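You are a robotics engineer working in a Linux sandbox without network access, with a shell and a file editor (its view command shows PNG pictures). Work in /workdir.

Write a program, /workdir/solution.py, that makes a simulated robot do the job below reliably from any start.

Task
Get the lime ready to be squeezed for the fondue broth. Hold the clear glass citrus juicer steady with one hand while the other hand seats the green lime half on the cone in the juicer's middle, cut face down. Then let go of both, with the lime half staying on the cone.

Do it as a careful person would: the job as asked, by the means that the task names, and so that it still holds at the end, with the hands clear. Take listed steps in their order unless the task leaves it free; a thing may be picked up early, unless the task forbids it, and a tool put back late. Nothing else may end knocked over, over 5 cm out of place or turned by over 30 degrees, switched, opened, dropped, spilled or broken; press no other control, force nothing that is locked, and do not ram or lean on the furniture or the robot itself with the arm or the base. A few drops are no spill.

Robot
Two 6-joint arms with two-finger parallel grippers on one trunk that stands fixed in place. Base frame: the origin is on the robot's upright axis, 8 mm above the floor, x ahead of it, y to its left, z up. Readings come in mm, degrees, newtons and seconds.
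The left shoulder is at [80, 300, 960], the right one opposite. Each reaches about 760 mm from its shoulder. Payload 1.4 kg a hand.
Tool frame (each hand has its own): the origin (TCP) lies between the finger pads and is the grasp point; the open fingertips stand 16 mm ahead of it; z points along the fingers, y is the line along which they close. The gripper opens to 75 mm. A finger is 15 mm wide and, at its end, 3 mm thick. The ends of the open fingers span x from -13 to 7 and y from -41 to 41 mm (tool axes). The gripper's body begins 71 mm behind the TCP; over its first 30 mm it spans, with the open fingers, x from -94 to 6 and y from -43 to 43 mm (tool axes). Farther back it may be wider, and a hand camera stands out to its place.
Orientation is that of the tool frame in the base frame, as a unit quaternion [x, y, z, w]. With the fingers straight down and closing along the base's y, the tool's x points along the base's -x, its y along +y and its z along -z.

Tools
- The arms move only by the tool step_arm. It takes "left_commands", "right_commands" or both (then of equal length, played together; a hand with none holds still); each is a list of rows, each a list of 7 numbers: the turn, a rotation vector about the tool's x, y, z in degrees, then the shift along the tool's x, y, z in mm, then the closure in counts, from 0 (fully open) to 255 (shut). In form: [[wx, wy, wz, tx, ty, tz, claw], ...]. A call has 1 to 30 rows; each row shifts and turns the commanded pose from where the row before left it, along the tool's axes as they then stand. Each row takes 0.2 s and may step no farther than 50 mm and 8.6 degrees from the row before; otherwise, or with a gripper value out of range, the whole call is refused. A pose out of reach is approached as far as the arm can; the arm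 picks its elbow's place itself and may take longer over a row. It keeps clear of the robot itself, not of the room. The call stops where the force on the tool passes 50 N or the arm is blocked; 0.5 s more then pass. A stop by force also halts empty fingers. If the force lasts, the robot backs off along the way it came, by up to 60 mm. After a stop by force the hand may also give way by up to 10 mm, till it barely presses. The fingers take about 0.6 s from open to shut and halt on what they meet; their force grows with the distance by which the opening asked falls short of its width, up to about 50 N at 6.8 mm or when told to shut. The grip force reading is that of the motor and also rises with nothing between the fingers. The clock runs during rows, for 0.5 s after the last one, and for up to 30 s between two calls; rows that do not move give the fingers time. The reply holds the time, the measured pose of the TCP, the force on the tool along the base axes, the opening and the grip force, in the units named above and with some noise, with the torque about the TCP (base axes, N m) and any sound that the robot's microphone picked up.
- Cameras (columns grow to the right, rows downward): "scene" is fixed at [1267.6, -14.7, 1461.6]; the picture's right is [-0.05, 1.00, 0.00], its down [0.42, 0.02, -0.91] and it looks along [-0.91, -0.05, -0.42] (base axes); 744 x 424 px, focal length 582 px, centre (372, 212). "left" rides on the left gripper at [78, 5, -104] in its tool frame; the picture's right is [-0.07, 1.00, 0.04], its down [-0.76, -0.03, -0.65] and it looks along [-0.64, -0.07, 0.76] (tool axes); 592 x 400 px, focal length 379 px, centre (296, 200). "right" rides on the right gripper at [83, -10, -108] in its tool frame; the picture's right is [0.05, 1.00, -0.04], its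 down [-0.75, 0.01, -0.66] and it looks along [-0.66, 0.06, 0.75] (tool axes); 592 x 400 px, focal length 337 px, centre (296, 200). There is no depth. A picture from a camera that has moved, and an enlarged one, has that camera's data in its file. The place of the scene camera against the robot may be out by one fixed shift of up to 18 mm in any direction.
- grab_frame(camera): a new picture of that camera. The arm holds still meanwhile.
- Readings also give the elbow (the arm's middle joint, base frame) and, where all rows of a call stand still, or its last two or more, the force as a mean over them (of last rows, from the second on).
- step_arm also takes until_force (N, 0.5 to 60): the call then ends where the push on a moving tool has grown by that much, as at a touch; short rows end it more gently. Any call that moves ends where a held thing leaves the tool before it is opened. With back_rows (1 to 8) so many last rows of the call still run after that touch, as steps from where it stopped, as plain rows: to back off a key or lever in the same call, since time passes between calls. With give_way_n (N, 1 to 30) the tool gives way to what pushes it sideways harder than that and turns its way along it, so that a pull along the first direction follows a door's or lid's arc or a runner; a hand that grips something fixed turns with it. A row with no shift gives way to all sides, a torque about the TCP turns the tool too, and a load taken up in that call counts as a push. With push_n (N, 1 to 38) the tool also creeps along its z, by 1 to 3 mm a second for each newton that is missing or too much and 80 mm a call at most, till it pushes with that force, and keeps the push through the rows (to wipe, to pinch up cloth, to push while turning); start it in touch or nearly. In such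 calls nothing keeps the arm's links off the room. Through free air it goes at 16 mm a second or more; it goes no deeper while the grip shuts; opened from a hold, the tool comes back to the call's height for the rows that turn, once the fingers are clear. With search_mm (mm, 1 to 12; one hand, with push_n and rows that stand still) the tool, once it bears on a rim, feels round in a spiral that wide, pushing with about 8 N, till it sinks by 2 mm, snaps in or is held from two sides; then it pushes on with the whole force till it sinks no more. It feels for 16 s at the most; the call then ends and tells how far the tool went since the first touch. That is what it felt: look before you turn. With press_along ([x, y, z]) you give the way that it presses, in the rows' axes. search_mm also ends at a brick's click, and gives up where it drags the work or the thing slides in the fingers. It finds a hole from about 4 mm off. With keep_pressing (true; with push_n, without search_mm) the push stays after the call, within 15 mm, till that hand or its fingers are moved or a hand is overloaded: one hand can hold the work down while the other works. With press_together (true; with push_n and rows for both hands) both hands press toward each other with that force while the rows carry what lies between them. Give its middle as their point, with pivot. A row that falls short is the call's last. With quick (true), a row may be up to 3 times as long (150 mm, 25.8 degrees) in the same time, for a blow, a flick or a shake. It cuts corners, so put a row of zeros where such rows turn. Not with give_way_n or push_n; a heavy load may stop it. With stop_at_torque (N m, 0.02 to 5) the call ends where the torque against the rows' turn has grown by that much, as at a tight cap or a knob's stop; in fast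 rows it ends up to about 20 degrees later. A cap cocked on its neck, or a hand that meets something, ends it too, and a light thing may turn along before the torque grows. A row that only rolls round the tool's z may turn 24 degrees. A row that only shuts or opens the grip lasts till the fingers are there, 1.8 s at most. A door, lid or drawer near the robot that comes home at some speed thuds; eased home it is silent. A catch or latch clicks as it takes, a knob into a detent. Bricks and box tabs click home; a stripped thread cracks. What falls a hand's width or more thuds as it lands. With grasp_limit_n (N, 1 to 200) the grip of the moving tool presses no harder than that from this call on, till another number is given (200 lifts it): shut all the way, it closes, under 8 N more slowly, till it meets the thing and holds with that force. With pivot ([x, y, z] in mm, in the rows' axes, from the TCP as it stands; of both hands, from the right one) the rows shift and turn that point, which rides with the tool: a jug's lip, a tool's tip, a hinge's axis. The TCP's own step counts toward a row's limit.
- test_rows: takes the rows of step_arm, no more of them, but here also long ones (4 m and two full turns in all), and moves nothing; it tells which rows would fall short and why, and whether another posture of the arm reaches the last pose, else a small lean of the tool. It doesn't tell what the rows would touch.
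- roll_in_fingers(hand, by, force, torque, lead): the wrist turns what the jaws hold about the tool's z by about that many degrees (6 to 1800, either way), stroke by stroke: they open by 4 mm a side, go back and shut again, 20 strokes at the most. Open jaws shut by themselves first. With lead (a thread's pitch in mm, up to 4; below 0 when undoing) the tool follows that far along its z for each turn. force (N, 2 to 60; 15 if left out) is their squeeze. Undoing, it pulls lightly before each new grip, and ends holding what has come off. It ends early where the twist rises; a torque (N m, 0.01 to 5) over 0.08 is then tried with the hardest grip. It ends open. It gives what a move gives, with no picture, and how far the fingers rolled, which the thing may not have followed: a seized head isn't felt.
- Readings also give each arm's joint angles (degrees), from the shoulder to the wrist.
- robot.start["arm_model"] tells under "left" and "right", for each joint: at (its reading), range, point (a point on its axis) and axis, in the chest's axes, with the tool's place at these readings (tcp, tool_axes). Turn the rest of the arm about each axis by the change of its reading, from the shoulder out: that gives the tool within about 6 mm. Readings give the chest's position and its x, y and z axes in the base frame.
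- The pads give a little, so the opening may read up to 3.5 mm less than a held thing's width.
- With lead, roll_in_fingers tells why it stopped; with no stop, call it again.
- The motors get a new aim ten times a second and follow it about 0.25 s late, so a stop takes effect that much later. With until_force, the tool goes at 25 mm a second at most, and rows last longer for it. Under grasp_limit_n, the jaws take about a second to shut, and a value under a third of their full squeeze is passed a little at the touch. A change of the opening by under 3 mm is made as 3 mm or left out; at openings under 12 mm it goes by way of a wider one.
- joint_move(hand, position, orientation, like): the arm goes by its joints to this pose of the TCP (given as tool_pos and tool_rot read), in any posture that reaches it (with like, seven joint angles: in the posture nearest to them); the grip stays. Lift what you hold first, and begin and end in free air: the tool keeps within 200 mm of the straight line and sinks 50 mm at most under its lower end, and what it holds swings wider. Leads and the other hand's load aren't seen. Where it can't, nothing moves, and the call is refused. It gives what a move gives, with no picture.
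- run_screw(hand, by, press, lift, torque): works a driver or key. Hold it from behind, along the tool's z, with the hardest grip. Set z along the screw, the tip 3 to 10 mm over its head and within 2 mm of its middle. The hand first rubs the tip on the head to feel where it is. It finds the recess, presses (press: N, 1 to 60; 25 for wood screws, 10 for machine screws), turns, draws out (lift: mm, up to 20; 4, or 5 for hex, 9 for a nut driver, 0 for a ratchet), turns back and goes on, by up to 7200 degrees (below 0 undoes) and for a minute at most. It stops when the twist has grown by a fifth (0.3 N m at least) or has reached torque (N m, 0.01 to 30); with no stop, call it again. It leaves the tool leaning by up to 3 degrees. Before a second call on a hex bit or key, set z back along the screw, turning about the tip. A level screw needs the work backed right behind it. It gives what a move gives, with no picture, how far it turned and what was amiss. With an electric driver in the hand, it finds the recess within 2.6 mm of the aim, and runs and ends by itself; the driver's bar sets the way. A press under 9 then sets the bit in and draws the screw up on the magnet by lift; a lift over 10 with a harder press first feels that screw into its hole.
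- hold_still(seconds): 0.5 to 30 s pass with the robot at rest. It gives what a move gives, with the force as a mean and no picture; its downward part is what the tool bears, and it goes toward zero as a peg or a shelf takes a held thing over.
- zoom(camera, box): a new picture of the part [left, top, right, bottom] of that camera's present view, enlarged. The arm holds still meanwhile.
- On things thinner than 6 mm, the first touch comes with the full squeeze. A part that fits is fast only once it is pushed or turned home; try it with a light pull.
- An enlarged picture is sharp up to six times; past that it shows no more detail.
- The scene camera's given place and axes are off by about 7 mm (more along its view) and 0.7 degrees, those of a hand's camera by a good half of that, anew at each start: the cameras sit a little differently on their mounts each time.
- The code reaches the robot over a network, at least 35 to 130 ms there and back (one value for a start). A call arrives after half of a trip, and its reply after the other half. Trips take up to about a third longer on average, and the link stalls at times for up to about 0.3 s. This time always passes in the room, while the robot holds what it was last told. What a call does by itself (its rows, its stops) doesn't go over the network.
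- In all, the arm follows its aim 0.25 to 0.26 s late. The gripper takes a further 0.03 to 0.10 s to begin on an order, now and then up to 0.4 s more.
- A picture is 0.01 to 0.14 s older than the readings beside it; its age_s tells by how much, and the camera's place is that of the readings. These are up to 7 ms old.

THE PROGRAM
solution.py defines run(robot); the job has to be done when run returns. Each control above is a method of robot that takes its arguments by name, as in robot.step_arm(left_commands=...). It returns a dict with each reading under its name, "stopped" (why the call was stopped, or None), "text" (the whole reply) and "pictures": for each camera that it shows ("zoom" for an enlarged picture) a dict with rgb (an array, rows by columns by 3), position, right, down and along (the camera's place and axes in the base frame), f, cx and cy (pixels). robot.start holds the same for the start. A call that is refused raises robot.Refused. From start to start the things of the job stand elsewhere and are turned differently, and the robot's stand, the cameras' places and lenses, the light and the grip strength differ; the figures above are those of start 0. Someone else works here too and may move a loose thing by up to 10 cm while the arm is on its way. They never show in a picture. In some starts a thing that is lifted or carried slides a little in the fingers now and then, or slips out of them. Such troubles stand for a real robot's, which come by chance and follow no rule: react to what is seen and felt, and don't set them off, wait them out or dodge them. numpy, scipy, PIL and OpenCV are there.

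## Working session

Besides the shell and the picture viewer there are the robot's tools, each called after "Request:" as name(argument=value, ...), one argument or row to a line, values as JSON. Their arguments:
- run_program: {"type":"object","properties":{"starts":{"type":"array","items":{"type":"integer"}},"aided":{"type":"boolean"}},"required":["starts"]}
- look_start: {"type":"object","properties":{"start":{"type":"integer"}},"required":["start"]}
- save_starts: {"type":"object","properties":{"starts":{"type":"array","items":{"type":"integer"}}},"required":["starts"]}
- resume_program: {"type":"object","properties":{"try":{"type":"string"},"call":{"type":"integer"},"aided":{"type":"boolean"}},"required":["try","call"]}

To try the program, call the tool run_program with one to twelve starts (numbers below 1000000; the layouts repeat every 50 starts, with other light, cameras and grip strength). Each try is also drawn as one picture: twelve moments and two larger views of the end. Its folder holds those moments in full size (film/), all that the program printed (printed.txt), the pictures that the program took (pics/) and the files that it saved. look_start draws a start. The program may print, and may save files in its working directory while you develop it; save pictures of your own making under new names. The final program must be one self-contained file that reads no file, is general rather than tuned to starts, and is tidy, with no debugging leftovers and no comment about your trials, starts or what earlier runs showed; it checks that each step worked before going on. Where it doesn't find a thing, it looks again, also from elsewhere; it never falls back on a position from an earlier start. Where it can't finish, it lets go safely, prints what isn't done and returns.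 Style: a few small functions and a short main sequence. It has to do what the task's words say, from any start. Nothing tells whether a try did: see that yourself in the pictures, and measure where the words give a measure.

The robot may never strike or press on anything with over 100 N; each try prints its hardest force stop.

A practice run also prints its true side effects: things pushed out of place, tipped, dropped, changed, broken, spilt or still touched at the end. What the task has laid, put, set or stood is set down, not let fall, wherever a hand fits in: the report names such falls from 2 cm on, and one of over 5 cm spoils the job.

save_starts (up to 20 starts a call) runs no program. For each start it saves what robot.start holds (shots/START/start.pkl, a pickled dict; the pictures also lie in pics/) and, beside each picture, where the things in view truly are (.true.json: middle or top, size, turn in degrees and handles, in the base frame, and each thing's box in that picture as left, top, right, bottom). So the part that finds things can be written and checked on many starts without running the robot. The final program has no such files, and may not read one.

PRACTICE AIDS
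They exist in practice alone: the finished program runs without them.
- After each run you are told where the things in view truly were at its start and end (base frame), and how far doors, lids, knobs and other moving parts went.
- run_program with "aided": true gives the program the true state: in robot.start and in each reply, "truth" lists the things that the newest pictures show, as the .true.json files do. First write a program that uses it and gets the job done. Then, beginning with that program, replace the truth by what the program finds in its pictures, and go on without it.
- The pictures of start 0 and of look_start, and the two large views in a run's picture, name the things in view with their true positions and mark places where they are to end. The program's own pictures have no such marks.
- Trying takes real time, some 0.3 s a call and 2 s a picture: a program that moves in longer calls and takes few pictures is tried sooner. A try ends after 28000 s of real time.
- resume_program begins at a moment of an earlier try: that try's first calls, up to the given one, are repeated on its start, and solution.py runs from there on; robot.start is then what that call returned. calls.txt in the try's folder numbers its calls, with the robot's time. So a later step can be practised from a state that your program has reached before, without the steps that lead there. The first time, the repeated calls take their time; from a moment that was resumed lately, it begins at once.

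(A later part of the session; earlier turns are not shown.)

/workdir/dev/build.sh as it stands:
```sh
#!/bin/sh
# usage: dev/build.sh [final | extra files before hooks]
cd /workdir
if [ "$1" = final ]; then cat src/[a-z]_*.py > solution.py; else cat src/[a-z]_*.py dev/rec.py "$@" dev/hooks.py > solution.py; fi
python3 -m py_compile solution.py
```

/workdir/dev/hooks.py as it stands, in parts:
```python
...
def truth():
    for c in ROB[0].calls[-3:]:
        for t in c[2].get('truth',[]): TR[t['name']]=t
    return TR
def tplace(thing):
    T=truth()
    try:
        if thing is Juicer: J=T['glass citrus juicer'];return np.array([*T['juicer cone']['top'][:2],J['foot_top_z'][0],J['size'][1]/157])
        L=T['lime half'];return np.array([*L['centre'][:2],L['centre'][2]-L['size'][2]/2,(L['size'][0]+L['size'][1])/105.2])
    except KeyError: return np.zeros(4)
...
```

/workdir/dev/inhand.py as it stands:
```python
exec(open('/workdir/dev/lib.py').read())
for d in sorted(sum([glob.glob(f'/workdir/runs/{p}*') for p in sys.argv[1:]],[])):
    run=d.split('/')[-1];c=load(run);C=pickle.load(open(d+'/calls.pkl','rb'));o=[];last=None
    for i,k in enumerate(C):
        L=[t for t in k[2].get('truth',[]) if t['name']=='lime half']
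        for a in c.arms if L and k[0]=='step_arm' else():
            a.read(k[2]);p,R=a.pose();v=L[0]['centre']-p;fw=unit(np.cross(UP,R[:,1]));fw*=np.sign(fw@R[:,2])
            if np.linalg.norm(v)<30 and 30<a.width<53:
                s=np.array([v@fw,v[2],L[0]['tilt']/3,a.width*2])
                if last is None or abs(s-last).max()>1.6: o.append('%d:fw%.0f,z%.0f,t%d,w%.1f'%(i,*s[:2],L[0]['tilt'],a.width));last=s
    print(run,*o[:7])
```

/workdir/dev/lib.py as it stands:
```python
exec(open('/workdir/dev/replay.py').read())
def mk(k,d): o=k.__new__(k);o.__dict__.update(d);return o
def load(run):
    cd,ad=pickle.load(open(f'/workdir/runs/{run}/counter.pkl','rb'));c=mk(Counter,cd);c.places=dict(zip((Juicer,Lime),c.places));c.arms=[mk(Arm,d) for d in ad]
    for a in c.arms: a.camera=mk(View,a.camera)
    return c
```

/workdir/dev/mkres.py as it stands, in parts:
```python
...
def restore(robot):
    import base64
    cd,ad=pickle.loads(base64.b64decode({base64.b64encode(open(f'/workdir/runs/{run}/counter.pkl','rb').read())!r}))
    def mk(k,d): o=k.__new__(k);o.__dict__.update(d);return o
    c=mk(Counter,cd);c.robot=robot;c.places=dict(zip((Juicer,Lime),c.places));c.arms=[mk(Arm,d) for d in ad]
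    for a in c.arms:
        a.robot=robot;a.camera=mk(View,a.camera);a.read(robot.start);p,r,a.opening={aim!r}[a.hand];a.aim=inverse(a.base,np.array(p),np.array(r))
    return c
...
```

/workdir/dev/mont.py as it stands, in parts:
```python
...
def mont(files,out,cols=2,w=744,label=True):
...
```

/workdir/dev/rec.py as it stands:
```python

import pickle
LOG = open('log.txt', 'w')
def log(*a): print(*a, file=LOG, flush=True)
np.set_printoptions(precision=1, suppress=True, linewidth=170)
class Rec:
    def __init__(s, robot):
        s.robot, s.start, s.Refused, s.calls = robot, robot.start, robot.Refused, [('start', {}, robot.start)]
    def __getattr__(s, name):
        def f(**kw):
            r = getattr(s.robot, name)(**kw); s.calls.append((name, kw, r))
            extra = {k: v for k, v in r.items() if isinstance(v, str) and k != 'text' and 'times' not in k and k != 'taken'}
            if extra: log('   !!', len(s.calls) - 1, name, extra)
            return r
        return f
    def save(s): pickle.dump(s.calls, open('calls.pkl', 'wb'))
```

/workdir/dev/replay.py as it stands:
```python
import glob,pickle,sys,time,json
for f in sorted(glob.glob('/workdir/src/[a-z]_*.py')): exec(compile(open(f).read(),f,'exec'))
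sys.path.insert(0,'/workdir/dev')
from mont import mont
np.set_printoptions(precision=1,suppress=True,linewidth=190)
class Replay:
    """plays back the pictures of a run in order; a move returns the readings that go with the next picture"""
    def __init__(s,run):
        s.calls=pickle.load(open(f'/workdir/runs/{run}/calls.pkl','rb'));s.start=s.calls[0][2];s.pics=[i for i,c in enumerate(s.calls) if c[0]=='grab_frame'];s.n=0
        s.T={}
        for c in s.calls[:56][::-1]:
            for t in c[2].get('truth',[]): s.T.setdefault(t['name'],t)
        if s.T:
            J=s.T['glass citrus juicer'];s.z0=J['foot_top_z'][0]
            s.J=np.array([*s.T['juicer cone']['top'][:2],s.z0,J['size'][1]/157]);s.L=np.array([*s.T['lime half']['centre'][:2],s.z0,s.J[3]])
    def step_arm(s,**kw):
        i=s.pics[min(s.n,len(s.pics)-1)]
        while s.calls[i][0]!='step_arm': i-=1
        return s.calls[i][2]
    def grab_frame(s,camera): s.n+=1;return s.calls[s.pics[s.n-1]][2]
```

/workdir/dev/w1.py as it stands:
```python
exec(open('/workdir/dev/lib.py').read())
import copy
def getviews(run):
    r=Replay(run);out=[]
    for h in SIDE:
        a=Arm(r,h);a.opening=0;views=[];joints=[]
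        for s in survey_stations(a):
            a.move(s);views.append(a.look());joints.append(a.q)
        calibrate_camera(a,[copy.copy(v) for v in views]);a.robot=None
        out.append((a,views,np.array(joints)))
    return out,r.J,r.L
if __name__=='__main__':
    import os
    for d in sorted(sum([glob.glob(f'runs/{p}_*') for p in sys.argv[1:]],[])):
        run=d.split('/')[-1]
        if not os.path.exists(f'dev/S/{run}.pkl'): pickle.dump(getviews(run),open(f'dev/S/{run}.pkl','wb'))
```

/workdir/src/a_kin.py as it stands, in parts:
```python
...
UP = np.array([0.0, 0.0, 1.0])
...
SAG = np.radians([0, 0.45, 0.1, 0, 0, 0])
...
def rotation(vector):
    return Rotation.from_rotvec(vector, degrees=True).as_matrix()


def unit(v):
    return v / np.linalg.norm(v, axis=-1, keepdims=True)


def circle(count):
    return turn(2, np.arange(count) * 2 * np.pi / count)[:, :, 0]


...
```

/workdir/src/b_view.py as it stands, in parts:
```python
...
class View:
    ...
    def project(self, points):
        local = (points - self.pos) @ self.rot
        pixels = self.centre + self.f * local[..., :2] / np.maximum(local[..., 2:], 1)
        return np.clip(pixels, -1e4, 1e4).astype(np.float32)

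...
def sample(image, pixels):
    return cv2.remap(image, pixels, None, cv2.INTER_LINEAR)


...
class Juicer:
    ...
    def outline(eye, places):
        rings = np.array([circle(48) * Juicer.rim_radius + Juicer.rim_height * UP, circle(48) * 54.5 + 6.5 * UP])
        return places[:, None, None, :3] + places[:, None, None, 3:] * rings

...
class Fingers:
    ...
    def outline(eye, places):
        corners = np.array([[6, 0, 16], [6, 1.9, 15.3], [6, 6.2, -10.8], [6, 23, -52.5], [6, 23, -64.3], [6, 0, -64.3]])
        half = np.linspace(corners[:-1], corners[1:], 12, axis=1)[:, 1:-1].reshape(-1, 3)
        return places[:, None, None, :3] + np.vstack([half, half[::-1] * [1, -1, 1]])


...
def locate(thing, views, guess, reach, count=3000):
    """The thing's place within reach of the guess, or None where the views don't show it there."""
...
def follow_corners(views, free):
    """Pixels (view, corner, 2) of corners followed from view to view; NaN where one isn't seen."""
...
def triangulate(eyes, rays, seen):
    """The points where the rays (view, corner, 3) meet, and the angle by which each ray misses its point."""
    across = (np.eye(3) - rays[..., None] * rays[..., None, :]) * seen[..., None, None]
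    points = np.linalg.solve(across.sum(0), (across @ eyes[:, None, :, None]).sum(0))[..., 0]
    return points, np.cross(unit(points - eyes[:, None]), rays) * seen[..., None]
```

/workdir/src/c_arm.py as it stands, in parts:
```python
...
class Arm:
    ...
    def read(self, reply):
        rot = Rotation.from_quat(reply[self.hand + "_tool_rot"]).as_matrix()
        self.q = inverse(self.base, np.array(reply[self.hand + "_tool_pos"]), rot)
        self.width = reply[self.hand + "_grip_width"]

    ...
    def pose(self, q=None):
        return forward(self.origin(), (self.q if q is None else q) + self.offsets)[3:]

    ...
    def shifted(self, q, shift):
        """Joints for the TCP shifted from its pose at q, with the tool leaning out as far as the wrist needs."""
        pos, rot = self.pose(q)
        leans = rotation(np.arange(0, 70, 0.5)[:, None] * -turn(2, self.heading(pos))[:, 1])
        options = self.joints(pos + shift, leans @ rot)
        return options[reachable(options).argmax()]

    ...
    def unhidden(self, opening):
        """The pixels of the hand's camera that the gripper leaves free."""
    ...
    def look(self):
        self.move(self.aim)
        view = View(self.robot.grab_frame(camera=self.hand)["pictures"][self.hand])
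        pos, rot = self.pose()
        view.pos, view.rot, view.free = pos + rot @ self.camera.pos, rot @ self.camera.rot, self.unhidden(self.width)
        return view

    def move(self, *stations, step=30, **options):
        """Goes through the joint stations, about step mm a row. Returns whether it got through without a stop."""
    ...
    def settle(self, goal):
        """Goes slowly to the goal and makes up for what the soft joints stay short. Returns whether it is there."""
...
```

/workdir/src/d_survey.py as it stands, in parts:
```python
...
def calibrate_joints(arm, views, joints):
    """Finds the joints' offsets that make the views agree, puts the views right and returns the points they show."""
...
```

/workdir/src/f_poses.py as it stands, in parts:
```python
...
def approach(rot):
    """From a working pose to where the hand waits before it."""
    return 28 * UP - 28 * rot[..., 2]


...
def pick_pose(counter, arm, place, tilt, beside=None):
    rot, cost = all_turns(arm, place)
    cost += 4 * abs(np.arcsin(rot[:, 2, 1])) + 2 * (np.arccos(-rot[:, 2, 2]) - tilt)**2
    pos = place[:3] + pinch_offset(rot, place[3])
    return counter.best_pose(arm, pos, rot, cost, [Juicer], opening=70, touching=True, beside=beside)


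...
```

View /tmp/m.png

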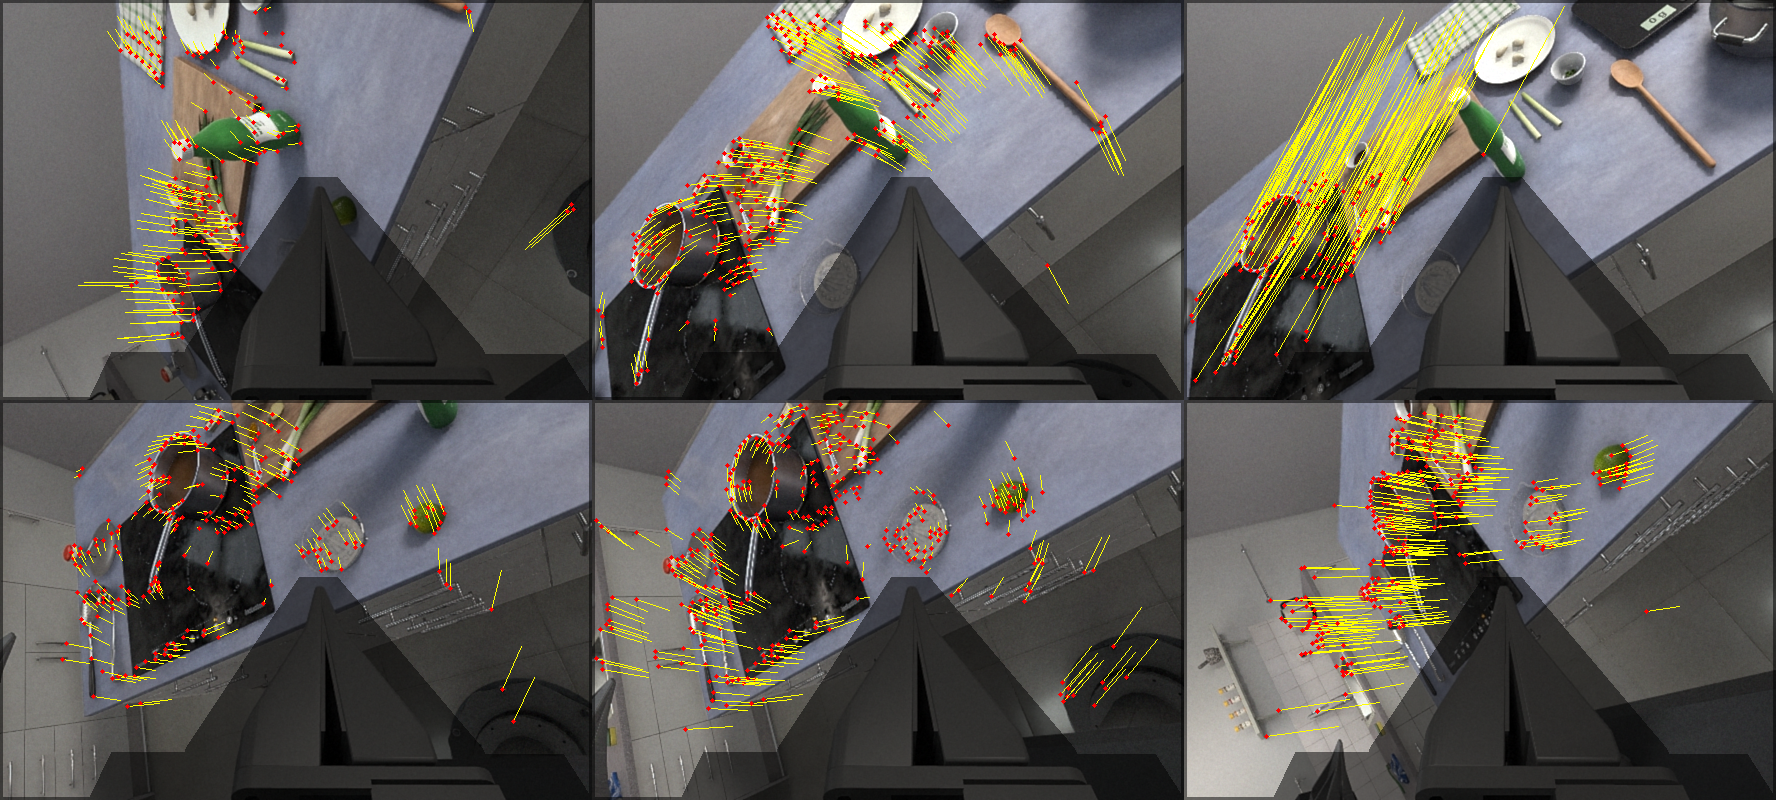

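```bash
cd /workdir && cat > dev/w4.py <<'E'
"""cache tracks + observed rays of J and L per survey view"""
exec(open('/workdir/dev/lib.py').read())
import os
D=pickle.load(open('dev/T.pkl','rb')) if os.path.exists('dev/T.pkl') else {}
for f in sorted(glob.glob('dev/S/*')):
    if (f[6:-4],'left') in D: continue
    A,J,L=pickle.load(open(f,'rb'))
    for a,views,joints in A:
        a0=copy.deepcopy(a);px=follow_corners(views,a.unhidden(0));calibrate_joints(a,views,joints);obs=np.full((12,2,2),np.nan)
        for k,(t,p) in enumerate(((Juicer,J),(Lime,L))):
            e=locate(t,views,p,np.array([45,45,45,0]),6000)
            for i,v in enumerate(views if e is not None else()):
                if sample(v.free,v.project(t.outline(v.pos,e[None]))[0]).mean()<.8: continue
                s=locate(t,[v],e,np.array([4,4,0,0]),300)
                if s is not None: obs[i,k]=v.project(s[:3])
        a0.camera.rgb=a0.camera.grey=None
        D[f[6:-4],a.hand]=(a0,px,joints,obs,np.array([J[:3],L[:3]]))
pickle.dump(D,open('dev/T.pkl','wb'))
E
rm -f dev/T.pkl; time python3 dev/w4.py
cat > dev/w5.py <<'E'
import os;os.environ['OMP_NUM_THREADS']=os.environ['OPENBLAS_NUM_THREADS']='1'
exec(open('/workdir/dev/lib.py').read())
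D=pickle.load(open('dev/T.pkl','rb'))
def solve(key,stages,n=800,spread=np.r_[0.3, 0.3, 0.2, 3, 1.5, 2.5, [0.25] * 3, [0.1] * 36]):
    arm,pixels,joints,obs,true=D[key]
    seen, rays = np.isfinite(pixels[..., 0]), arm.camera.rays(np.nan_to_num(pixels))
    def cameras(errors):
        arm.offsets = SAG + np.radians(errors[:6]);pos, rot = arm.pose(joints)
        return pos + rot @ arm.camera.pos, rot @ rotation(errors[6:9] + errors[9:].reshape(-1, 3))
    c=np.argsort(-seen.sum(0))[:n];seen,rays=seen[:,c],rays[:,c]
    def misfit(x,f):
        eyes, rot = cameras(x * spread)
        return np.r_[f(triangulate(eyes, rays @ rot.transpose(0, 2, 1), seen)[1],seen)[seen].ravel(), x]
    x=0*spread;nf=0
    for f in stages: o=optimize.least_squares(misfit,x,args=(f,),max_nfev=25,ftol=1e-4);x=o.x;nf+=o.nfev
    eyes,rot=cameras(x*spread);r=arm.camera.rays(obs)@rot.transpose(0,2,1);d=true-eyes[:,None]
    e=np.linalg.norm(np.cross(r,d),axis=2)
    return np.sqrt(np.nanmean(e**2)),nf,x*spread
cur=lambda w,k:(lambda m,s:w*np.arcsinh(k*m))
def track(w,c):
    def f(m,s):
        u=(m**2).sum((0,2))/s.sum(0)/c**2+1e-9
        return w*m/c*np.sqrt(np.log1p(u)/u/s.sum(0))[:,None]
    return f
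def trackn(w,c):
    def f(m,s):
        u=(m**2).sum((0,2))/s.sum(0)/c**2+1e-9
        return w*m/c*np.sqrt(np.log1p(u)/u)[:,None]
    return f
def trackt(w,c):
    def f(m,s):
        u=(m**2).sum((0,2))/c**2+1e-9
        return w*m/c*np.sqrt(np.log1p(u)/u)[:,None]
    return f
def job(name):
    t=time.time();R=[solve(k,*eval(name)) for k in D];e=np.array([r[0] for r in R]);o=np.argsort(-np.nan_to_num(e))[:4]
    print(name,'med %.1f rms %.1f'%(np.nanmedian(e),np.sqrt(np.nanmean(e**2))),[(list(D)[i][0][2:]+list(D)[i][1][0],round(float(e[i]),1)) for i in o],'nfev',max(r[1] for r in R),'%.0fs'%(time.time()-t),flush=True)
if __name__=='__main__':
    import multiprocessing as mp,warnings;warnings.simplefilter('ignore')
    mp.Pool(2).map(job,sys.argv[1:],1)
E
time python3 dev/w5.py '[cur(.5,1200)],' '[cur(.2,1200)],' '[track(1,.0006)],' '[trackt(1,.001)],' '[trackt(.5,.001)],' '[track(.5,.0003)],'
```

```text
[cur(.5,1200)], med 4.4 rms 6.5 [('8_start3r', 29.4), ('9_start22l', 9.3), ('9_start19l', 8.2), ('9_start14r', 7.4)] nfev 15 24s
[cur(.2,1200)], med 4.7 rms 6.3 [('8_start3r', 28.9), ('9_start19l', 7.7), ('0_start0r', 7.3), ('2_start25l', 7.0)] nfev 18 24s
[track(1,.0006)], med 3.8 rms 6.2 [('8_start3r', 29.4), ('9_start22l', 8.4), ('9_start19l', 7.5), ('0_start0r', 7.2)] nfev 25 33s
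[trackt(1,.001)], med 3.8 rms 6.2 [('8_start3r', 30.0), ('9_start22l', 8.4), ('9_start19l', 7.4), ('0_start0r', 7.3)] nfev 17 36s
[trackt(.5,.001)], med 4.3 rms 6.5 [('8_start3r', 32.2), ('9_start19l', 7.5), ('0_start0r', 7.3), ('2_start0r', 6.8)] nfev 17 36s
[track(.5,.0003)], med 4.2 rms 6.3 [('8_start3r', 31.0), ('9_start19l', 7.6), ('0_start0r', 7.2), ('2_start0r', 6.9)] nfev 24 42s
real	2m43.722s
user	3m52.975s
sys	0m3.529s

real	1m43.447s
user	3m13.196s
sys	0m2.355s
```

```bash
cd /workdir && cat runs/018_start3/pics/000_right.json; echo; cat runs/018_start3/pics/054_right.json; echo; cat > dev/w6.py <<'E'
exec(open('/workdir/dev/w5.py').read().split('def job')[0])
import warnings;warnings.simplefilter('ignore')
np.set_printoptions(precision=2)
def solve2(key,extra,J=[0.3, 0.3, 0.2, 3, 1.5, 2.5],mount=.25,play=.1,f=trackt(1,.001)):
    arm,pixels,joints,obs,true=D[key];spread=np.r_[J,[mount]*3,[play]*36,extra]
    seen=np.isfinite(pixels[..., 0]);c=np.argsort(-seen.sum(0))[:800];seen,pixels=seen[:,c],np.nan_to_num(pixels[:,c]);cam=arm.camera
    def rays(px,e):
        d=(px-cam.centre-e[5:7])/cam.f;return cam.rays(cam.centre+cam.f*d*(1+e[0]/100+e[1]/100*(d**2).sum(-1,keepdims=True)))
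    def cameras(errors):
        arm.offsets = SAG + np.radians(errors[:6]);pos, rot = arm.pose(joints)
        return pos + rot @ (cam.pos+errors[47:50]), rot @ rotation(errors[6:9] + errors[9:45].reshape(-1, 3))
    def misfit(x):
        eyes, rot = cameras(x * spread)
        return np.r_[f(triangulate(eyes, rays(pixels,(x*spread)[45:]) @ rot.transpose(0, 2, 1), seen)[1],seen)[seen].ravel(), x]
    o=optimize.least_squares(misfit,0*spread,max_nfev=25,ftol=1e-4);x=o.x*spread
    eyes,rot=cameras(x);r=rays(obs,x[45:])@rot.transpose(0,2,1);e=np.linalg.norm(np.cross(r,true-eyes[:,None]),axis=2)
    return np.sqrt(np.nanmean(e**2)),o.cost,x
if __name__=='__main__':
  for key in(('018_start3','right'),('018_start3','left'),('009_start22','left')):
    for ex,k in(([0]*7,{}),([2,0,0,0,0,0,0],{}),([0,3,0,0,0,0,0],{}),([0,0,9,9,9,0,0],{}),([0,0,0,0,0,5,5],{}),([0]*7,dict(J=[3]*6)),([0]*7,dict(mount=3)),([0]*7,dict(play=1))):
        e,c,x=solve2(key,ex,**k);print(key,k,'%.1f %.0f'%(e,c),x[:9],x[45:])
E
python3 dev/w6.py
```

```text
{"position": [312.6, -313.1, 992.4], "right": [0.0003, 0.9999, -0.0129], "down": [0.8237, 0.0071, 0.5671], "along": [0.5672, -0.0108, -0.8236], "f": 360.5, "cx": 296.0, "cy": 200.0, "age_s": 0.028}
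{"position": [326.4, -374.1, 1362.2], "right": [-0.6039, -0.3804, -0.7004], "down": [-0.6376, 0.7579, 0.1381], "along": [0.4783, 0.5299, -0.7003], "f": 360.5, "cx": 296.0, "cy": 200.0, "age_s": 0.04}
('018_start3', 'right') {} 31.0 1235 [ 0.01 -0.47 -0.14  4.81  0.57 -1.3   2.06  0.75  0.  ] [0. 0. 0. 0. 0. 0. 0.]
('018_start3', 'right') {} 30.8 1195 [ 0.    0.01  0.04  4.47  0.49 -1.23  2.    0.78  0.02] [0.03 0.   0.   0.   0.   0.   0.  ]
('018_start3', 'right') {} 30.0 1221 [ 0.02 -0.35 -0.06  4.73  0.64 -1.24  2.    0.79 -0.07] [0.  0.5 0.  0.  0.  0.  0. ]
('018_start3', 'right') {} 39.4 1245 [ 0.04 -0.18 -0.05  4.36  0.55 -1.33  2.07  0.63  0.01] [ 0.    0.    2.69 -3.22  8.98  0.    0.  ]
('018_start3', 'right') {} 61.4 1060 [-0.03  0.35  0.04  3.25  1.04 -2.7   0.41 -0.12 -0.05] [ 0.    0.   -0.   -0.   -0.   17.92 20.07]
('018_start3', 'right') {'J': [3, 3, 3, 3, 3, 3]} 30.3 1181 [-0.08 -0.95  1.08  4.3   0.64 -1.17  1.94  0.73  0.02] [0. 0. 0. 0. 0. 0. 0.]
('018_start3', 'right') {'mount': 3} 39.1 1169 [-0.05 -0.08 -0.02  4.6   1.91 -1.2   2.33  2.54  0.17] [0. 0. 0. 0. 0. 0. 0.]
('018_start3', 'right') {'play': 1} 36.1 1115 [-0.04 -0.25 -0.05  2.76 -1.2  -3.07  0.31  0.06 -0.09] [0. 0. 0. 0. 0. 0. 0.]
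('018_start3', 'left') {} 5.8 742 [ 0.   -0.34 -0.03 -2.26  2.   -2.15 -0.24  0.35  0.02] [0. 0. 0. 0. 0. 0. 0.]
('018_start3', 'left') {} 5.1 737 [ 0.   -0.25 -0.04 -2.3   2.27 -2.19 -0.28  0.16  0.03] [-0.69  0.    0.    0.    0.    0.    0.  ]
('018_start3', 'left') {} 5.9 742 [-0.   -0.35 -0.04 -2.25  2.   -2.15 -0.23  0.35  0.02] [ 0.   -0.05  0.    0.    0.    0.    0.  ]
('018_start3', 'left') {} 10.4 737 [ 0.   -0.19 -0.06 -2.35  2.26 -2.16 -0.26  0.13 -0.01] [-0.   -0.   -6.29 -8.1   1.84  0.    0.  ]
('018_start3', 'left') {} 5.7 742 [ 0.   -0.33 -0.03 -2.28  1.99 -2.12 -0.24  0.34  0.01] [ 0.   -0.   -0.    0.   -0.   -0.11  0.23]
('018_start3', 'left') {'J': [3, 3, 3, 3, 3, 3]} 5.8 739 [-0.15 -1.06  0.9  -2.49  2.04 -2.22 -0.21  0.27 -0.04] [0. 0. 0. 0. 0. 0. 0.]
('018_start3', 'left') {'mount': 3} 9.3 737 [-0.   -0.19 -0.02 -2.41  0.52 -2.25  0.06  1.9   0.17] [0. 0. 0. 0. 0. 0. 0.]
('018_start3', 'left') {'play': 1} 9.6 721 [-0.   -0.21 -0.02 -2.08  1.6  -2.07  0.06  0.16 -0.  ] [0. 0. 0. 0. 0. 0. 0.]
('009_start22', 'left') {} 8.4 709 [ 0.   -0.47 -0.12 -6.5  -0.84  1.1  -0.61  0.45  0.11] [0. 0. 0. 0. 0. 0. 0.]
('009_start22', 'left') {} 7.9 699 [ 0.   -0.44 -0.14 -6.45 -0.53  1.03 -0.69  0.22  0.15] [-1.08  0.    0.    0.    0.    0.    0.  ]
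('009_start22', 'left') {} 8.5 709 [ 0.   -0.47 -0.12 -6.51 -0.84  1.09 -0.62  0.45  0.11] [ 0.   -0.04  0.    0.    0.    0.    0.  ]
('009_start22', 'left') {} 12.6 698 [ 0.    0.04 -0.02 -7.15 -0.58  1.21 -0.6   0.18  0.01] [ 0.   -0.    1.23 -1.15  9.01  0.    0.  ]
('009_start22', 'left') {} 18.0 700 [ 0.   -0.45 -0.12 -6.84 -0.77  1.38 -0.48  0.31  0.1 ] [-0.   -0.    0.    0.    0.   -4.49  5.49]
('009_start22', 'left') {'J': [3, 3, 3, 3, 3, 3]} 6.7 706 [ 0.1  -0.76 -0.76 -5.64 -0.92  1.11 -0.6   0.46  0.  ] [0. 0. 0. 0. 0. 0. 0.]
('009_start22', 'left') {'mount': 3} 12.4 697 [ 0.   -0.11 -0.06 -6.96 -2.81 -1.05 -0.28  2.5   2.26] [0. 0. 0. 0. 0. 0. 0.]
('009_start22', 'left') {'play': 1} 6.5 675 [ 0.   -0.14 -0.03 -7.1  -1.11  1.84 -0.05  0.11  0.05] [0. 0. 0. 0. 0. 0. 0.]
```

```bash
cd /workdir && cat > dev/w7.py <<'E'
exec(open('/workdir/dev/w6.py').read().split("if __name__")[0])
key=('018_start3','right');D0=D[key];px=D0[1]
def sub(px):
    px=px[:,np.isfinite(px[...,0]).sum(0)>=3];D[key]=(D0[0],px,*D0[2:]);e,c,x=solve2(key,[0]*7);return '%.1f %.0f n %d'%(e,c,px.shape[1]),x[:9]
a=px.copy();a[6:]=np.nan;b=px.copy();b[:6]=np.nan
print('arc1',*sub(a));print('arc2',*sub(b));print('split',*sub(np.hstack([a,b])))
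for i in range(12):
    a=px.copy();a[i]=np.nan;print(i,*sub(a))
E
python3 dev/w7.py
```

```text
arc1 9.8 366 n 362 [ 0.    0.09  0.03  5.83  1.98 -1.51  0.06 -0.01 -0.  ]
arc2 40.4 699 n 488 [-0.03 -0.18 -0.03  3.91  0.04 -3.91  2.25  0.72 -0.11]
split 34.4 1102 n 850 [-0.03  0.51  0.09  3.94  0.31 -3.06  2.12  0.64  0.05]
0 30.8 1154 n 787 [-0.01  0.02  0.01  4.47  0.42 -1.32  1.97  0.76  0.04]
1 31.1 1172 n 770 [ 0.02 -0.48 -0.1   4.72  0.54 -1.32  2.03  0.73 -0.09]
2 32.7 1122 n 760 [ 0.06 -0.11 -0.04  4.48  0.36 -1.33  2.09  0.77  0.05]
3 32.0 1103 n 715 [-0.03 -0.47 -0.07  4.7   0.55 -1.25  2.09  0.76 -0.05]
4 32.9 1108 n 726 [ 0.01 -0.15 -0.03  4.55  0.41 -1.12  2.15  0.82 -0.03]
5 32.5 1056 n 726 [-0.03 -0.39 -0.08  4.63  0.59 -1.24  2.11  0.78 -0.08]
6 29.8 1082 n 773 [-0.03 -0.16 -0.03  4.59  0.32 -1.35  1.94  0.61  0.03]
7 30.0 1101 n 699 [ 0.01 -0.5  -0.08  4.66  0.55 -1.33  1.93  0.63 -0.09]
8 22.5 936 n 668 [-0.05  0.15  0.05  4.55  0.9  -1.49  1.41  0.62  0.23]
9 32.9 1001 n 636 [-0.03  0.03 -0.02  4.42  0.35 -1.25  2.1   0.76  0.06]
10 29.0 1064 n 716 [ 0.01 -0.15 -0.08  4.72  0.56 -1.22  1.92  0.75  0.07]
11 25.4 1076 n 757 [ 0.01 -0.13 -0.03  4.71  0.57 -1.19  1.65  0.64  0.01]
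```

```bash
cd /workdir && cat > dev/w8.py <<'E'
exec(open('/workdir/dev/w6.py').read().split("if __name__")[0])
key=('018_start3','right');arm,px,joints,obs,true=D[key]
views=pickle.load(open('dev/S/018_start3.pkl','rb'))[0][1][1]
px=px.copy();px[:6]=np.nan;px=px[:,np.isfinite(px[...,0]).sum(0)>=3];D[key]=(arm,px,joints,obs,true)
e,c,x=solve2(key,[0]*7,mount=.05,play=.05);print(e,c,x[:9],x[27:45].reshape(-1,3))
arm.offsets=SAG+np.radians(x[:6]);pos,rot=arm.pose(joints);eyes=pos+rot@arm.camera.pos;rot=rot@rotation(x[6:9]+x[9:45].reshape(-1,3))
seen=np.isfinite(px[...,0]);P,m=triangulate(eyes,arm.camera.rays(np.nan_to_num(px))@rot.transpose(0,2,1),seen)
print(eyes[6:]);ims=[]
for i in range(6,12):
    v=views[i];v.pos,v.rot=eyes[i],rot[i]@arm.camera.rot;im=v.rgb.copy()
    for p,q in zip(px[i],v.project(P)):
        if np.isfinite(p[0]): cv2.line(im,p.astype(int),(p+np.clip(20*(q-p),-60,60)).astype(int),(255,255,0),1);cv2.circle(im,p.astype(int),1,(255,0,0),-1)
    ims.append(im)
mont(ims,'/tmp/m.png',3,592)
E
python3 dev/w8.py; grep -n "" runs/018_start3/calls.txt | sed -n 68,90p | cut -c1-150
```

```text
30.629439493549793 1043.7684267002305 [-0.01 -0.73 -0.14  2.74  0.88 -5.32  0.31  0.12 -0.01] [[ 0.28 -0.21 -0.05]
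 [ 0.21 -0.17 -0.18]
 [-0.05  0.01 -0.15]
 [-0.15  0.09 -0.01]
 [-0.12  0.25  0.16]
 [ 0.15  0.16  0.21]]
[[ 290.61 -178.68 1439.95]
 [ 324.31 -210.52 1424.3 ]
 [ 350.3  -247.23 1407.03]
 [ 366.59 -287.11 1390.18]
 [ 376.26 -330.26 1374.08]
 [ 375.55 -372.24 1364.34]]
68:68 61.2 s grab_frame
69:69 62.2 s step_arm
70:70 63.1 s step_arm
71:71 63.2 s grab_frame
72:72 64.2 s step_arm
73:73 65.0 s step_arm
74:74 65.1 s grab_frame
75:75 66.1 s step_arm
76:76 66.9 s step_arm
77:77 67.0 s grab_frame
78:78 80.9 s step_arm
79:79 81.7 s step_arm
80:80 81.8 s grab_frame
81:81 85.3 s step_arm
82:82 86.1 s step_arm
83:83 86.2 s grab_frame
84:84 91.4 s step_arm
85:85 92.2 s step_arm
86:86 92.3 s grab_frame
87:87 98.0 s step_arm
88:88 98.9 s step_arm
89:89 99.0 s grab_frame
90:90 102.0 s step_arm
```

View /tmp/m.png

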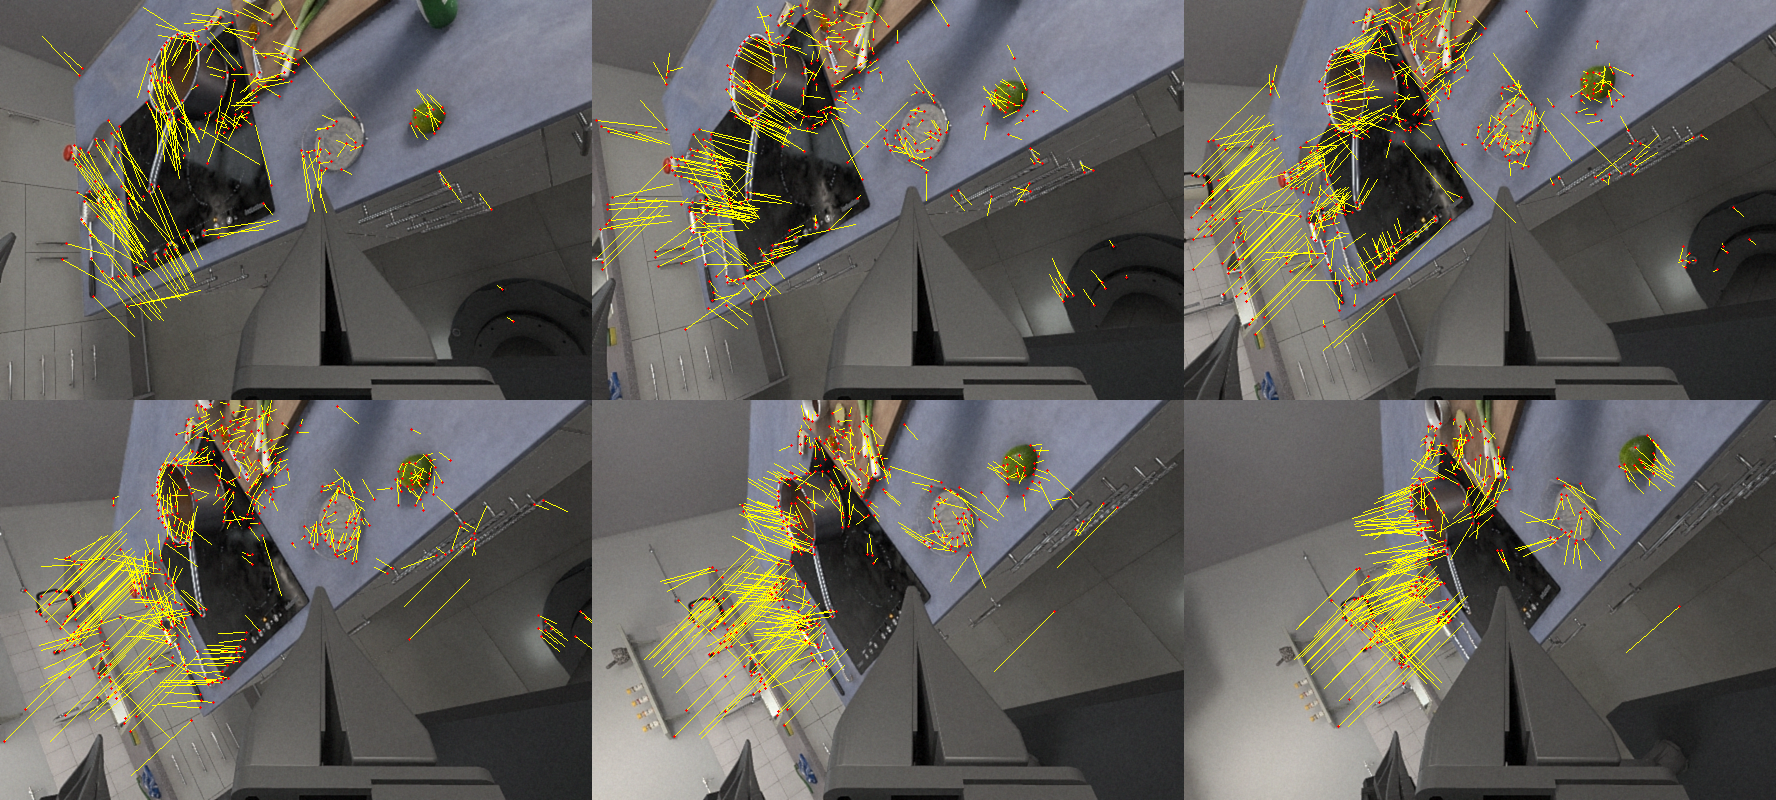

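```bash
cd /workdir && cat dev/ed.py && python3 - <<'E'
exec(open('/workdir/dev/ed.py').read())
s=open('/workdir/src/b_view.py').read()
i=s.index('    points = np.linalg.solve(across')
s=s[:i]+'''    rows = np.concatenate([across, across @ (eyes.mean(0) - eyes)[:, None, :, None]], -1)
    meeting = np.linalg.eigh((rows.swapaxes(2, 3) @ rows).sum(0))[1][..., 0]
    points = eyes.mean(0) + meeting[:, :3] / meeting[:, 3:]
    sights = points - eyes[:, None]
    return points, np.cross(sights, rays) * (seen / (sights * rays).sum(-1))[..., None]
'''
open('/workdir/src/b_view.py','w').write(s)
E
time python3 dev/w5.py '[cur(.5,1200)],' '[cur(.8,1200)],' '[track(1,.0006)],' '[trackt(1,.001)],' '[trackt(1.5,.001)],' '[trackt(2,.002)],'
```

```text
def sub(f,a,b):
    f='/workdir/src/'+f+'.py';s=open(f).read();assert a in s,(f,a);open(f,'w').write(s.replace(a,b))
def between(f,a,b,new):
    f='/workdir/src/'+f+'.py';s=open(f).read();i=s.index(a);j=s.index(b,i) if b else len(s);open(f,'w').write(s[:i]+new+s[j:])
[cur(.5,1200)], med 4.2 rms 4.7 [('9_start22l', 9.1), ('9_start19l', 8.7), ('8_start3r', 8.2), ('0_start0r', 7.1)] nfev 13 69s
[cur(.8,1200)], med 4.1 rms 4.9 [('9_start22l', 9.7), ('9_start19l', 9.4), ('8_start3r', 7.9), ('8_start3l', 7.6)] nfev 19 76s
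[track(1,.0006)], med 3.9 rms 4.5 [('9_start22l', 8.6), ('8_start3r', 8.6), ('9_start19l', 8.1), ('0_start0r', 7.3)] nfev 15 82s
[trackt(1,.001)], med 3.9 rms 4.5 [('9_start22l', 8.7), ('8_start3r', 8.5), ('9_start19l', 8.2), ('0_start0r', 7.4)] nfev 16 92s
[trackt(2,.002)], med 3.8 rms 4.6 [('9_start22l', 9.8), ('8_start3r', 8.5), ('9_start19l', 7.9), ('0_start0r', 7.3)] nfev 16 80s
[trackt(1.5,.001)], med 3.7 rms 4.5 [('9_start22l', 9.5), ('8_start3r', 8.6), ('9_start19l', 8.1), ('0_start0r', 7.3)] nfev 18 97s
real	4m8.556s
user	8m9.170s
sys	0m3.206s
```

```bash
cd /workdir; grep -v _pose runs/018_start7/log.txt | cut -c1-170 | head -30; python3 - <<'E'
exec(open('/workdir/dev/lib.py').read())
run='018_start7';c=load(run);C=pickle.load(open(f'runs/{run}/calls.pkl','rb'));a=c.arms[1]
for i in list(range(86,93))+list(range(104,113)):
    k=C[i];L=[t for t in k[2].get('truth',[]) if t['name']=='lime half']
    if k[0]=='step_arm':
        a.read(k[2]);p,R=a.pose();print(i,k[2]['t'],[(n[0],len(v)) for n,v in k[1].items() if 'comm' in n],p,a.width,k[2]['right_grip_force'],L and (np.array(L[0]['centre'])-p,L[0]['tilt'],L[0]['size']),k[2]['stopped'])
print(C[109][2]['text'][:900])
E
python3 dev/inhand.py 010 012 018
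```

```text
41 locate Fingers 6 reach 13 0.43 [ 3.5 -0.3 -8.8  0. ]
41 survey left [ 0.  -0.2 -0.  -3.9  0.8  0. ] 723
77 locate Fingers 6 reach 13 0.44 [-2.7  2.7  3.5  0. ]
77 survey right [-0.   0.5  0.1 -4.6  1.2  4.8] 488
77 locate Juicer 12 reach 270.0 0.78 [498.3 127.9 852.8  86.5] err [ 2.3 -0.1  3.8 -2. ]
77 locate Lime 12 reach 270.0 0.97 [ 593.4 -135.9  854.7   86.5] err [-7.6 -1.9  5.7 -1.9]
77 __init__ z 849.0 true 849.0 posts 273 tall 38
83 locate Lime 2 reach 40.0 0.70 [ 600.8 -132.6  847.5   89.2] err [-0.2  1.4 -1.5  0.8]
86 locate Lime 1 reach 10 0.75 [ 599.2 -134.5  850.5   89.2] err [-1.8 -0.5  1.5  0.8]
91 settle right err [ 0.7  0.  -1.8] L-J [ 105. -262.    0.] tiltL 0 J [496. 128. 849.] 0
93 shut right w 42.3 tcp-L [-4.1 -0.6 16.1] L-J [ 106. -262.    0.] tiltL 0 J [496. 128. 849.] 0
100 locate Juicer 2 reach 40.0 0.47 [495.3 129.1 853.8  87.9] err [-0.7  1.1  4.8 -0.6]
103 settle left err [0.2 0.9 1. ] L-J [ 106. -262.    1.] tiltL 0 J [496. 128. 849.] 0
105 settle left err [0.6 0.9 0.5] L-J [ 106. -262.    1.] tiltL 0 J [496. 128. 849.] 0
106 shut left w 4.9 tcp-L [-74.  313.3  36. ] L-J [ 106. -263.    1.] tiltL 0 J [496. 129. 849.] 0
   !! 109 step_arm {'stopped': 'stopped in row 6 (right hand): the held thing left the tool; the commanded pose is now the measured one', 'stopped in row 6 (right hand)':
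110 before open left w 4.9 3.2 aim-pose [-0.5 -0.3 -4.7] L-J [  50. -228.    1.] tiltL 158 J [496. 129. 849.] 0
112 let_go left L-J [  51. -228.    1.] tiltL 157 J [496. 129. 849.] 0
114 before open right w 19.2 0.1 aim-pose [0. 0. 0.] L-J [  51. -228.    1.] tiltL 157 J [496. 129. 849.] 0
116 let_go right L-J [  51. -228.    1.] tiltL 157 J [496. 129. 849.] 0
122 locate Lime 2 reach 40.0 None
134 locate Lime 4 reach 270.0 0.56 [554.6 -96.2 850.9  85.5] err [ 7.6  2.8  0.9 -2.9]
140 locate Lime 2 reach 40.0 None
152 locate Lime 4 reach 270.0 0.55 [552.2 -97.6 856.8  85.5] err [ 5.2  1.4  6.8 -2.9]
158 locate Lime 2 reach 40.0 None
170 locate Lime 4 reach 270.0 0.57 [552.7 -97.8 854.3  85.5] err [ 5.7  1.2  4.3 -2.9]
87 91.5 [('r', 9)] [ 594.7 -134.8  877.1] 74.9 0.1 (array([  6.3,   0.8, -13.1]), 0, [48.0, 45.0, 30.0]) None
88 92.7 [('r', 3)] [ 598.2 -134.2  876.1] 74.9 0.0 (array([  2.8,   0.2, -12.1]), 0, [48.0, 45.0, 30.0]) None
89 93.9 [('r', 3)] [ 598.2 -134.7  875.8] 74.9 0.1 (array([  2.8,   0.7, -11.8]), 0, [48.0, 45.0, 30.0]) None
90 95.0 [('r', 3)] [ 598.1 -134.6  875.7] 74.9 0.1 (array([  2.9,   0.6, -11.7]), 0, [48.0, 45.0, 30.0]) None
91 96.2 [('r', 3)] [ 597.3 -134.8  871.5] 74.9 0.1 (array([ 3.7,  0.8, -7.5]), 0, [48.0, 45.0, 30.0]) None
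92 97.4 [('r', 3)] [ 597.9 -134.4  866.1] 74.9 0.2 (array([ 3.1,  0.4, -2.1]), 0, [48.0, 45.0, 30.0]) None
104 122.8 [('l', 5)] [ 598.1 -134.6  865.2] 42.3 16.0 (array([ 3.9,  0.6, -0.2]), 0, [48.0, 45.0, 30.0]) None
105 124.0 [('l', 3)] [ 598.1 -134.6  865.2] 42.3 15.9 (array([ 3.9,  0.6, -0.2]), 0, [48.0, 45.0, 30.0]) None
106 129.8 [('l', 10)] [ 598.1 -134.6  865.2] 42.3 16.1 (array([ 3.9,  0.6, -0.2]), 0, [48.0, 45.0, 30.0]) None
108 132.3 [('r', 7)] [ 595.3 -135.4  878.7] 41.6 17.2 (array([ 0.7,  0.4, -3.7]), 12, [48.0, 45.0, 30.0]) None
109 135.2 [('r', 22)] [577.4 -77.6 902.7] 19.2 0.1 (array([-33.4, -20.4, -37.7]), 167, [48.0, 45.0, 30.0]) stopped in row 6 (right hand): the held thing left the tool; the commanded pose is now the measured one
111 136.9 [('l', 4)] [577.2 -76.9 902.8] 0.0 0.0 (array([-30.2, -22.1, -37.8]), 157, [48.0, 45.0, 30.0]) None
112 138.9 [('l', 7)] [577.2 -76.9 902.8] 0.0 0.0 (array([-30.2, -22.1, -37.8]), 157, [48.0, 45.0, 30.0]) None
t: 135.2
left_tool_pos: [530.2, 180.6, 877.0]
left_tool_rot: [0.197, 0.876, -0.295, 0.327]
left_ft_force: [0.2, -0.2, 0.4]
left_ft_torque: [0.0, -0.04, 0.0]
left_grip_width: 4.9
left_grip_force: 3.2
left_joint angles: [2.5, 31.3, 0.0, 100.4, 9.9, 51.3, -8.9]
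left_elbow: [217.1, 293.2, 1184.9]
right_tool_pos: [584.8, -83.9, 893.9]
right_tool_rot: [-0.163, 0.931, 0.01, 0.327]
right_ft_force: [-6.6, -3.6, -1.8]
right_ft_torque: [0.0, -0.01, 0.06]
right_grip_width: 19.2
right_grip_force: 0.1
right_joint angles: [24.6, 45.1, 0.0, 66.8, 30.6, 98.0, 2.0]
right_elbow: [248.1, -214.0, 1146.0]
right joints allow a turn about the tool's z of: [120.0, -120.0]
chest position: [0.0, 0.0, 960.1]
chest axes: [[1.0, 0.0, 0.0], [0.0, 1.0, 0.0], [0.0, 0.0, 1.0]]
stopped in row 6 (right hand): the held thing left the tool; the commanded pose is now the measured oneTraceback (most recent call last):
  File "/workdir/dev/inhand.py", line 3, in <module>
    run=d.split('/')[-1];c=load(run);C=pickle.load(open(d+'/calls.pkl','rb'));o=[];last=None
                           ~~~~^^^^^
  File "<string>", line 4, in load
FileNotFoundError: [Errno 2] No such file or directory: '/workdir/runs/010_start0/counter.pkl'
```

```bash
cd /workdir && cat dev/x1.py | head -40; python3 dev/inhand.py 012 018; python3 dev/mkres.py 018_start7 85; cat > dev/x2.py <<'E'

def run(robot):
    c = restore(robot); a = c.arms[1]
    a.look()
    def state(tag):
        p, R = a.pose(); T = truth()['lime half']; v = T['centre'] - p; fw = unit(np.cross(UP, R[:, 1])); fw *= np.sign(fw @ R[:, 2])
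        return '%s fw%.0f z%.0f t%d w%.1f' % (tag, v @ fw, v[2], T['tilt'], a.width)
    for fwd, dz, force in [(0, -10, 20), (-5, -10, 20), (5, -10, 20), (0, -10, 8), (-5, -2, 20), (0, -2, 20), (0, -2, 8), (10, -10, 20), (5, -2, 20), (-10, -10, 20), (0, 3, 20)]:
        c.places[Lime] = tplace(Lime)
        if truth()['lime half']['tilt'] > 20: break
        q = pick_pose(c, a, c.places[Lime], 0.7)[0]
        R = a.pose(q)[1]; fw = unit(R[:, 2] * [1, 1, 0])
        a.opening = 75
        a.move(a.shifted(q, approach(R)))
        a.settle(a.shifted(q, fwd * fw + 8 * UP))
        a.move(a.shifted(a.aim, (dz - 8) * UP), step=4)
        o = ['h%.1f' % (a.pose()[0][2] - c.places[Lime][2])]
        a.opening = 0
        a.move(*[a.aim] * 10, grasp_limit_n=force); o.append(state('shut'))
        q0 = a.q
        a.move(a.shifted(q0, 28 * UP), step=6); o.append(state('lift'))
        a.move(a.shifted(q0, [0, 70, 28]), a.shifted(q0, [0, 0, 28]), step=15); o.append(state('carry'))
        a.move(a.shifted(q0, 2 * UP), step=4)
        log('EXP', fwd, dz, force, ' | '.join(o))
        a.opening = 75; a.move(*[a.aim] * 4); a.move(a.shifted(a.q, approach(R)), step=8); a.look()
E
dev/build.sh dev/res.py dev/x2.py
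```

```text
def run(robot):
    c=restore(robot);a=c.arms[0];a.look();a.move(a.aim);g=np.random.default_rng(1)
    def J(): truth();return TR['glass citrus juicer']
    def cl(o,force): 
        rep=robot.step_arm(left_commands=[[0]*6+[round(255-3.4*x)] for x in o],grasp_limit_n=force);a.read(rep);a.opening=o[-1];return rep
    for k in range(16):
        if k%2==0: flare,hh,r=np.round(g.uniform([10,35,63],[21,42,72])).tolist()
        mode='pf'[k%2];force=3
        p=tplace(Juicer);y0=J()['yaw'];h=a.heading(p)-np.radians(10);tilt=40
        out=turn(2,h+np.pi/2)[:,0];f=np.radians(flare);n=out*np.cos(f)-UP*np.sin(f)
        fw=turn(2,h)[:,0];dn=-np.cross(fw,n);z=dn*np.cos(np.radians(tilt))+fw*np.sin(np.radians(tilt));rot=np.column_stack([np.cross(n,z),n,z])
        pos=p[:3]+p[3]*(r*out+hh*UP);q=a.joints(pos,rot);a.opening=56
        a.move(a.shifted(q,30*UP),step=8);a.settle(a.shifted(q,22*UP));a.settle(q);t0=a.pose()[0];m='';snap(p[:3]+20*UP,80)
        if mode=='p':
            for o in (50,44,38,34,30,26,22,18,15,12,10,8,6,4,2,0):
                rep=cl([o]*2,force);m+=f" {o}:{a.width}/{rep['left_grip_force']:.0f}"
                if a.width>o+1 and rep['left_grip_force']>2: break
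        else: rep=cl([0]*14,force);m=f" {a.width}/{rep['left_grip_force']:.0f}"
        d=tplace(Juicer)-p;snap(p[:3]+20*UP,80);rep=robot.hold_still(seconds=4);m+=f" > {rep['left_grip_width']}/{rep['left_grip_force']:.0f}"
        log('X',mode,(flare,hh,r),m[-40:],'| out %.0f fw %.0f'%(d[:3]@out,d[:3]@fw),'tilt',J()['tilt'],'yaw',J()['yaw']-y0,'dz %.1f'%(a.pose()[0]-t0)[2])
        cl((a.width+np.arange(3,25,3)).tolist(),force);a.move(a.shifted(q,30*UP),step=8);robot.hold_still(seconds=8)
    c.travel(a,parked(a))
012_start0 147:fw5,z5,t0,w49.7 150:fw7,z4,t16,w48.8 155:fw8,z4,t10,w48.7
012_start1 111:fw1,z2,t0,w47.7 114:fw2,z-2,t12,w47.7 126:fw4,z-1,t1,w47.7
012_start2 93:fw4,z-1,t0,w49.2 96:fw3,z1,t1,w49.2 175:fw0,z3,t0,w47.5 177:fw1,z1,t1,w47.3
012_start25 149:fw1,z1,t0,w46.5 152:fw3,z-2,t8,w46.2 153:fw0,z-2,t7,w45.2 156:fw0,z-6,t5,w44.2 157:fw2,z-8,t7,w44.2 164:fw4,z-9,t2,w44.2 166:fw1,z-5,t2,w44.2
018_start0 89:fw1,z4,t0,w48.3 108:fw2,z3,t46,w48.2 111:fw-0,z4,t14,w48.2 119:fw0,z2,t12,w48.2
018_start10 95:fw3,z3,t0,w49.0 111:fw0,z5,t24,w49.0 112:fw4,z2,t9,w49.0 118:fw4,z1,t2,w49.0 124:fw5,z-0,t13,w49.0 127:fw3,z1,t4,w49.0
018_start3 124:fw3,z-1,t0,w42.9 141:fw2,z-3,t2,w42.9 142:fw1,z-6,t8,w42.9 145:fw-7,z-9,t1,w42.9 148:fw-10,z-10,t0,w42.9 153:fw-7,z-9,t1,w42.9 180:fw6,z5,t3,w45.2
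018_start4 93:fw-2,z-2,t0,w46.1 110:fw-2,z-1,t16,w46.1 113:fw2,z-4,t7,w46.1 122:fw4,z-5,t3,w46.1 123:fw-1,z-3,t3,w46.0
018_start5 124:fw4,z-1,t0,w41.1 140:fw5,z-1,t28,w41.0 143:fw4,z-3,t19,w41.0 146:fw4,z-6,t2,w40.2
018_start7 93:fw4,z-1,t0,w42.3 108:fw1,z-4,t12,w41.6
step_arm 89.0
85 89.0 s step_arm
```

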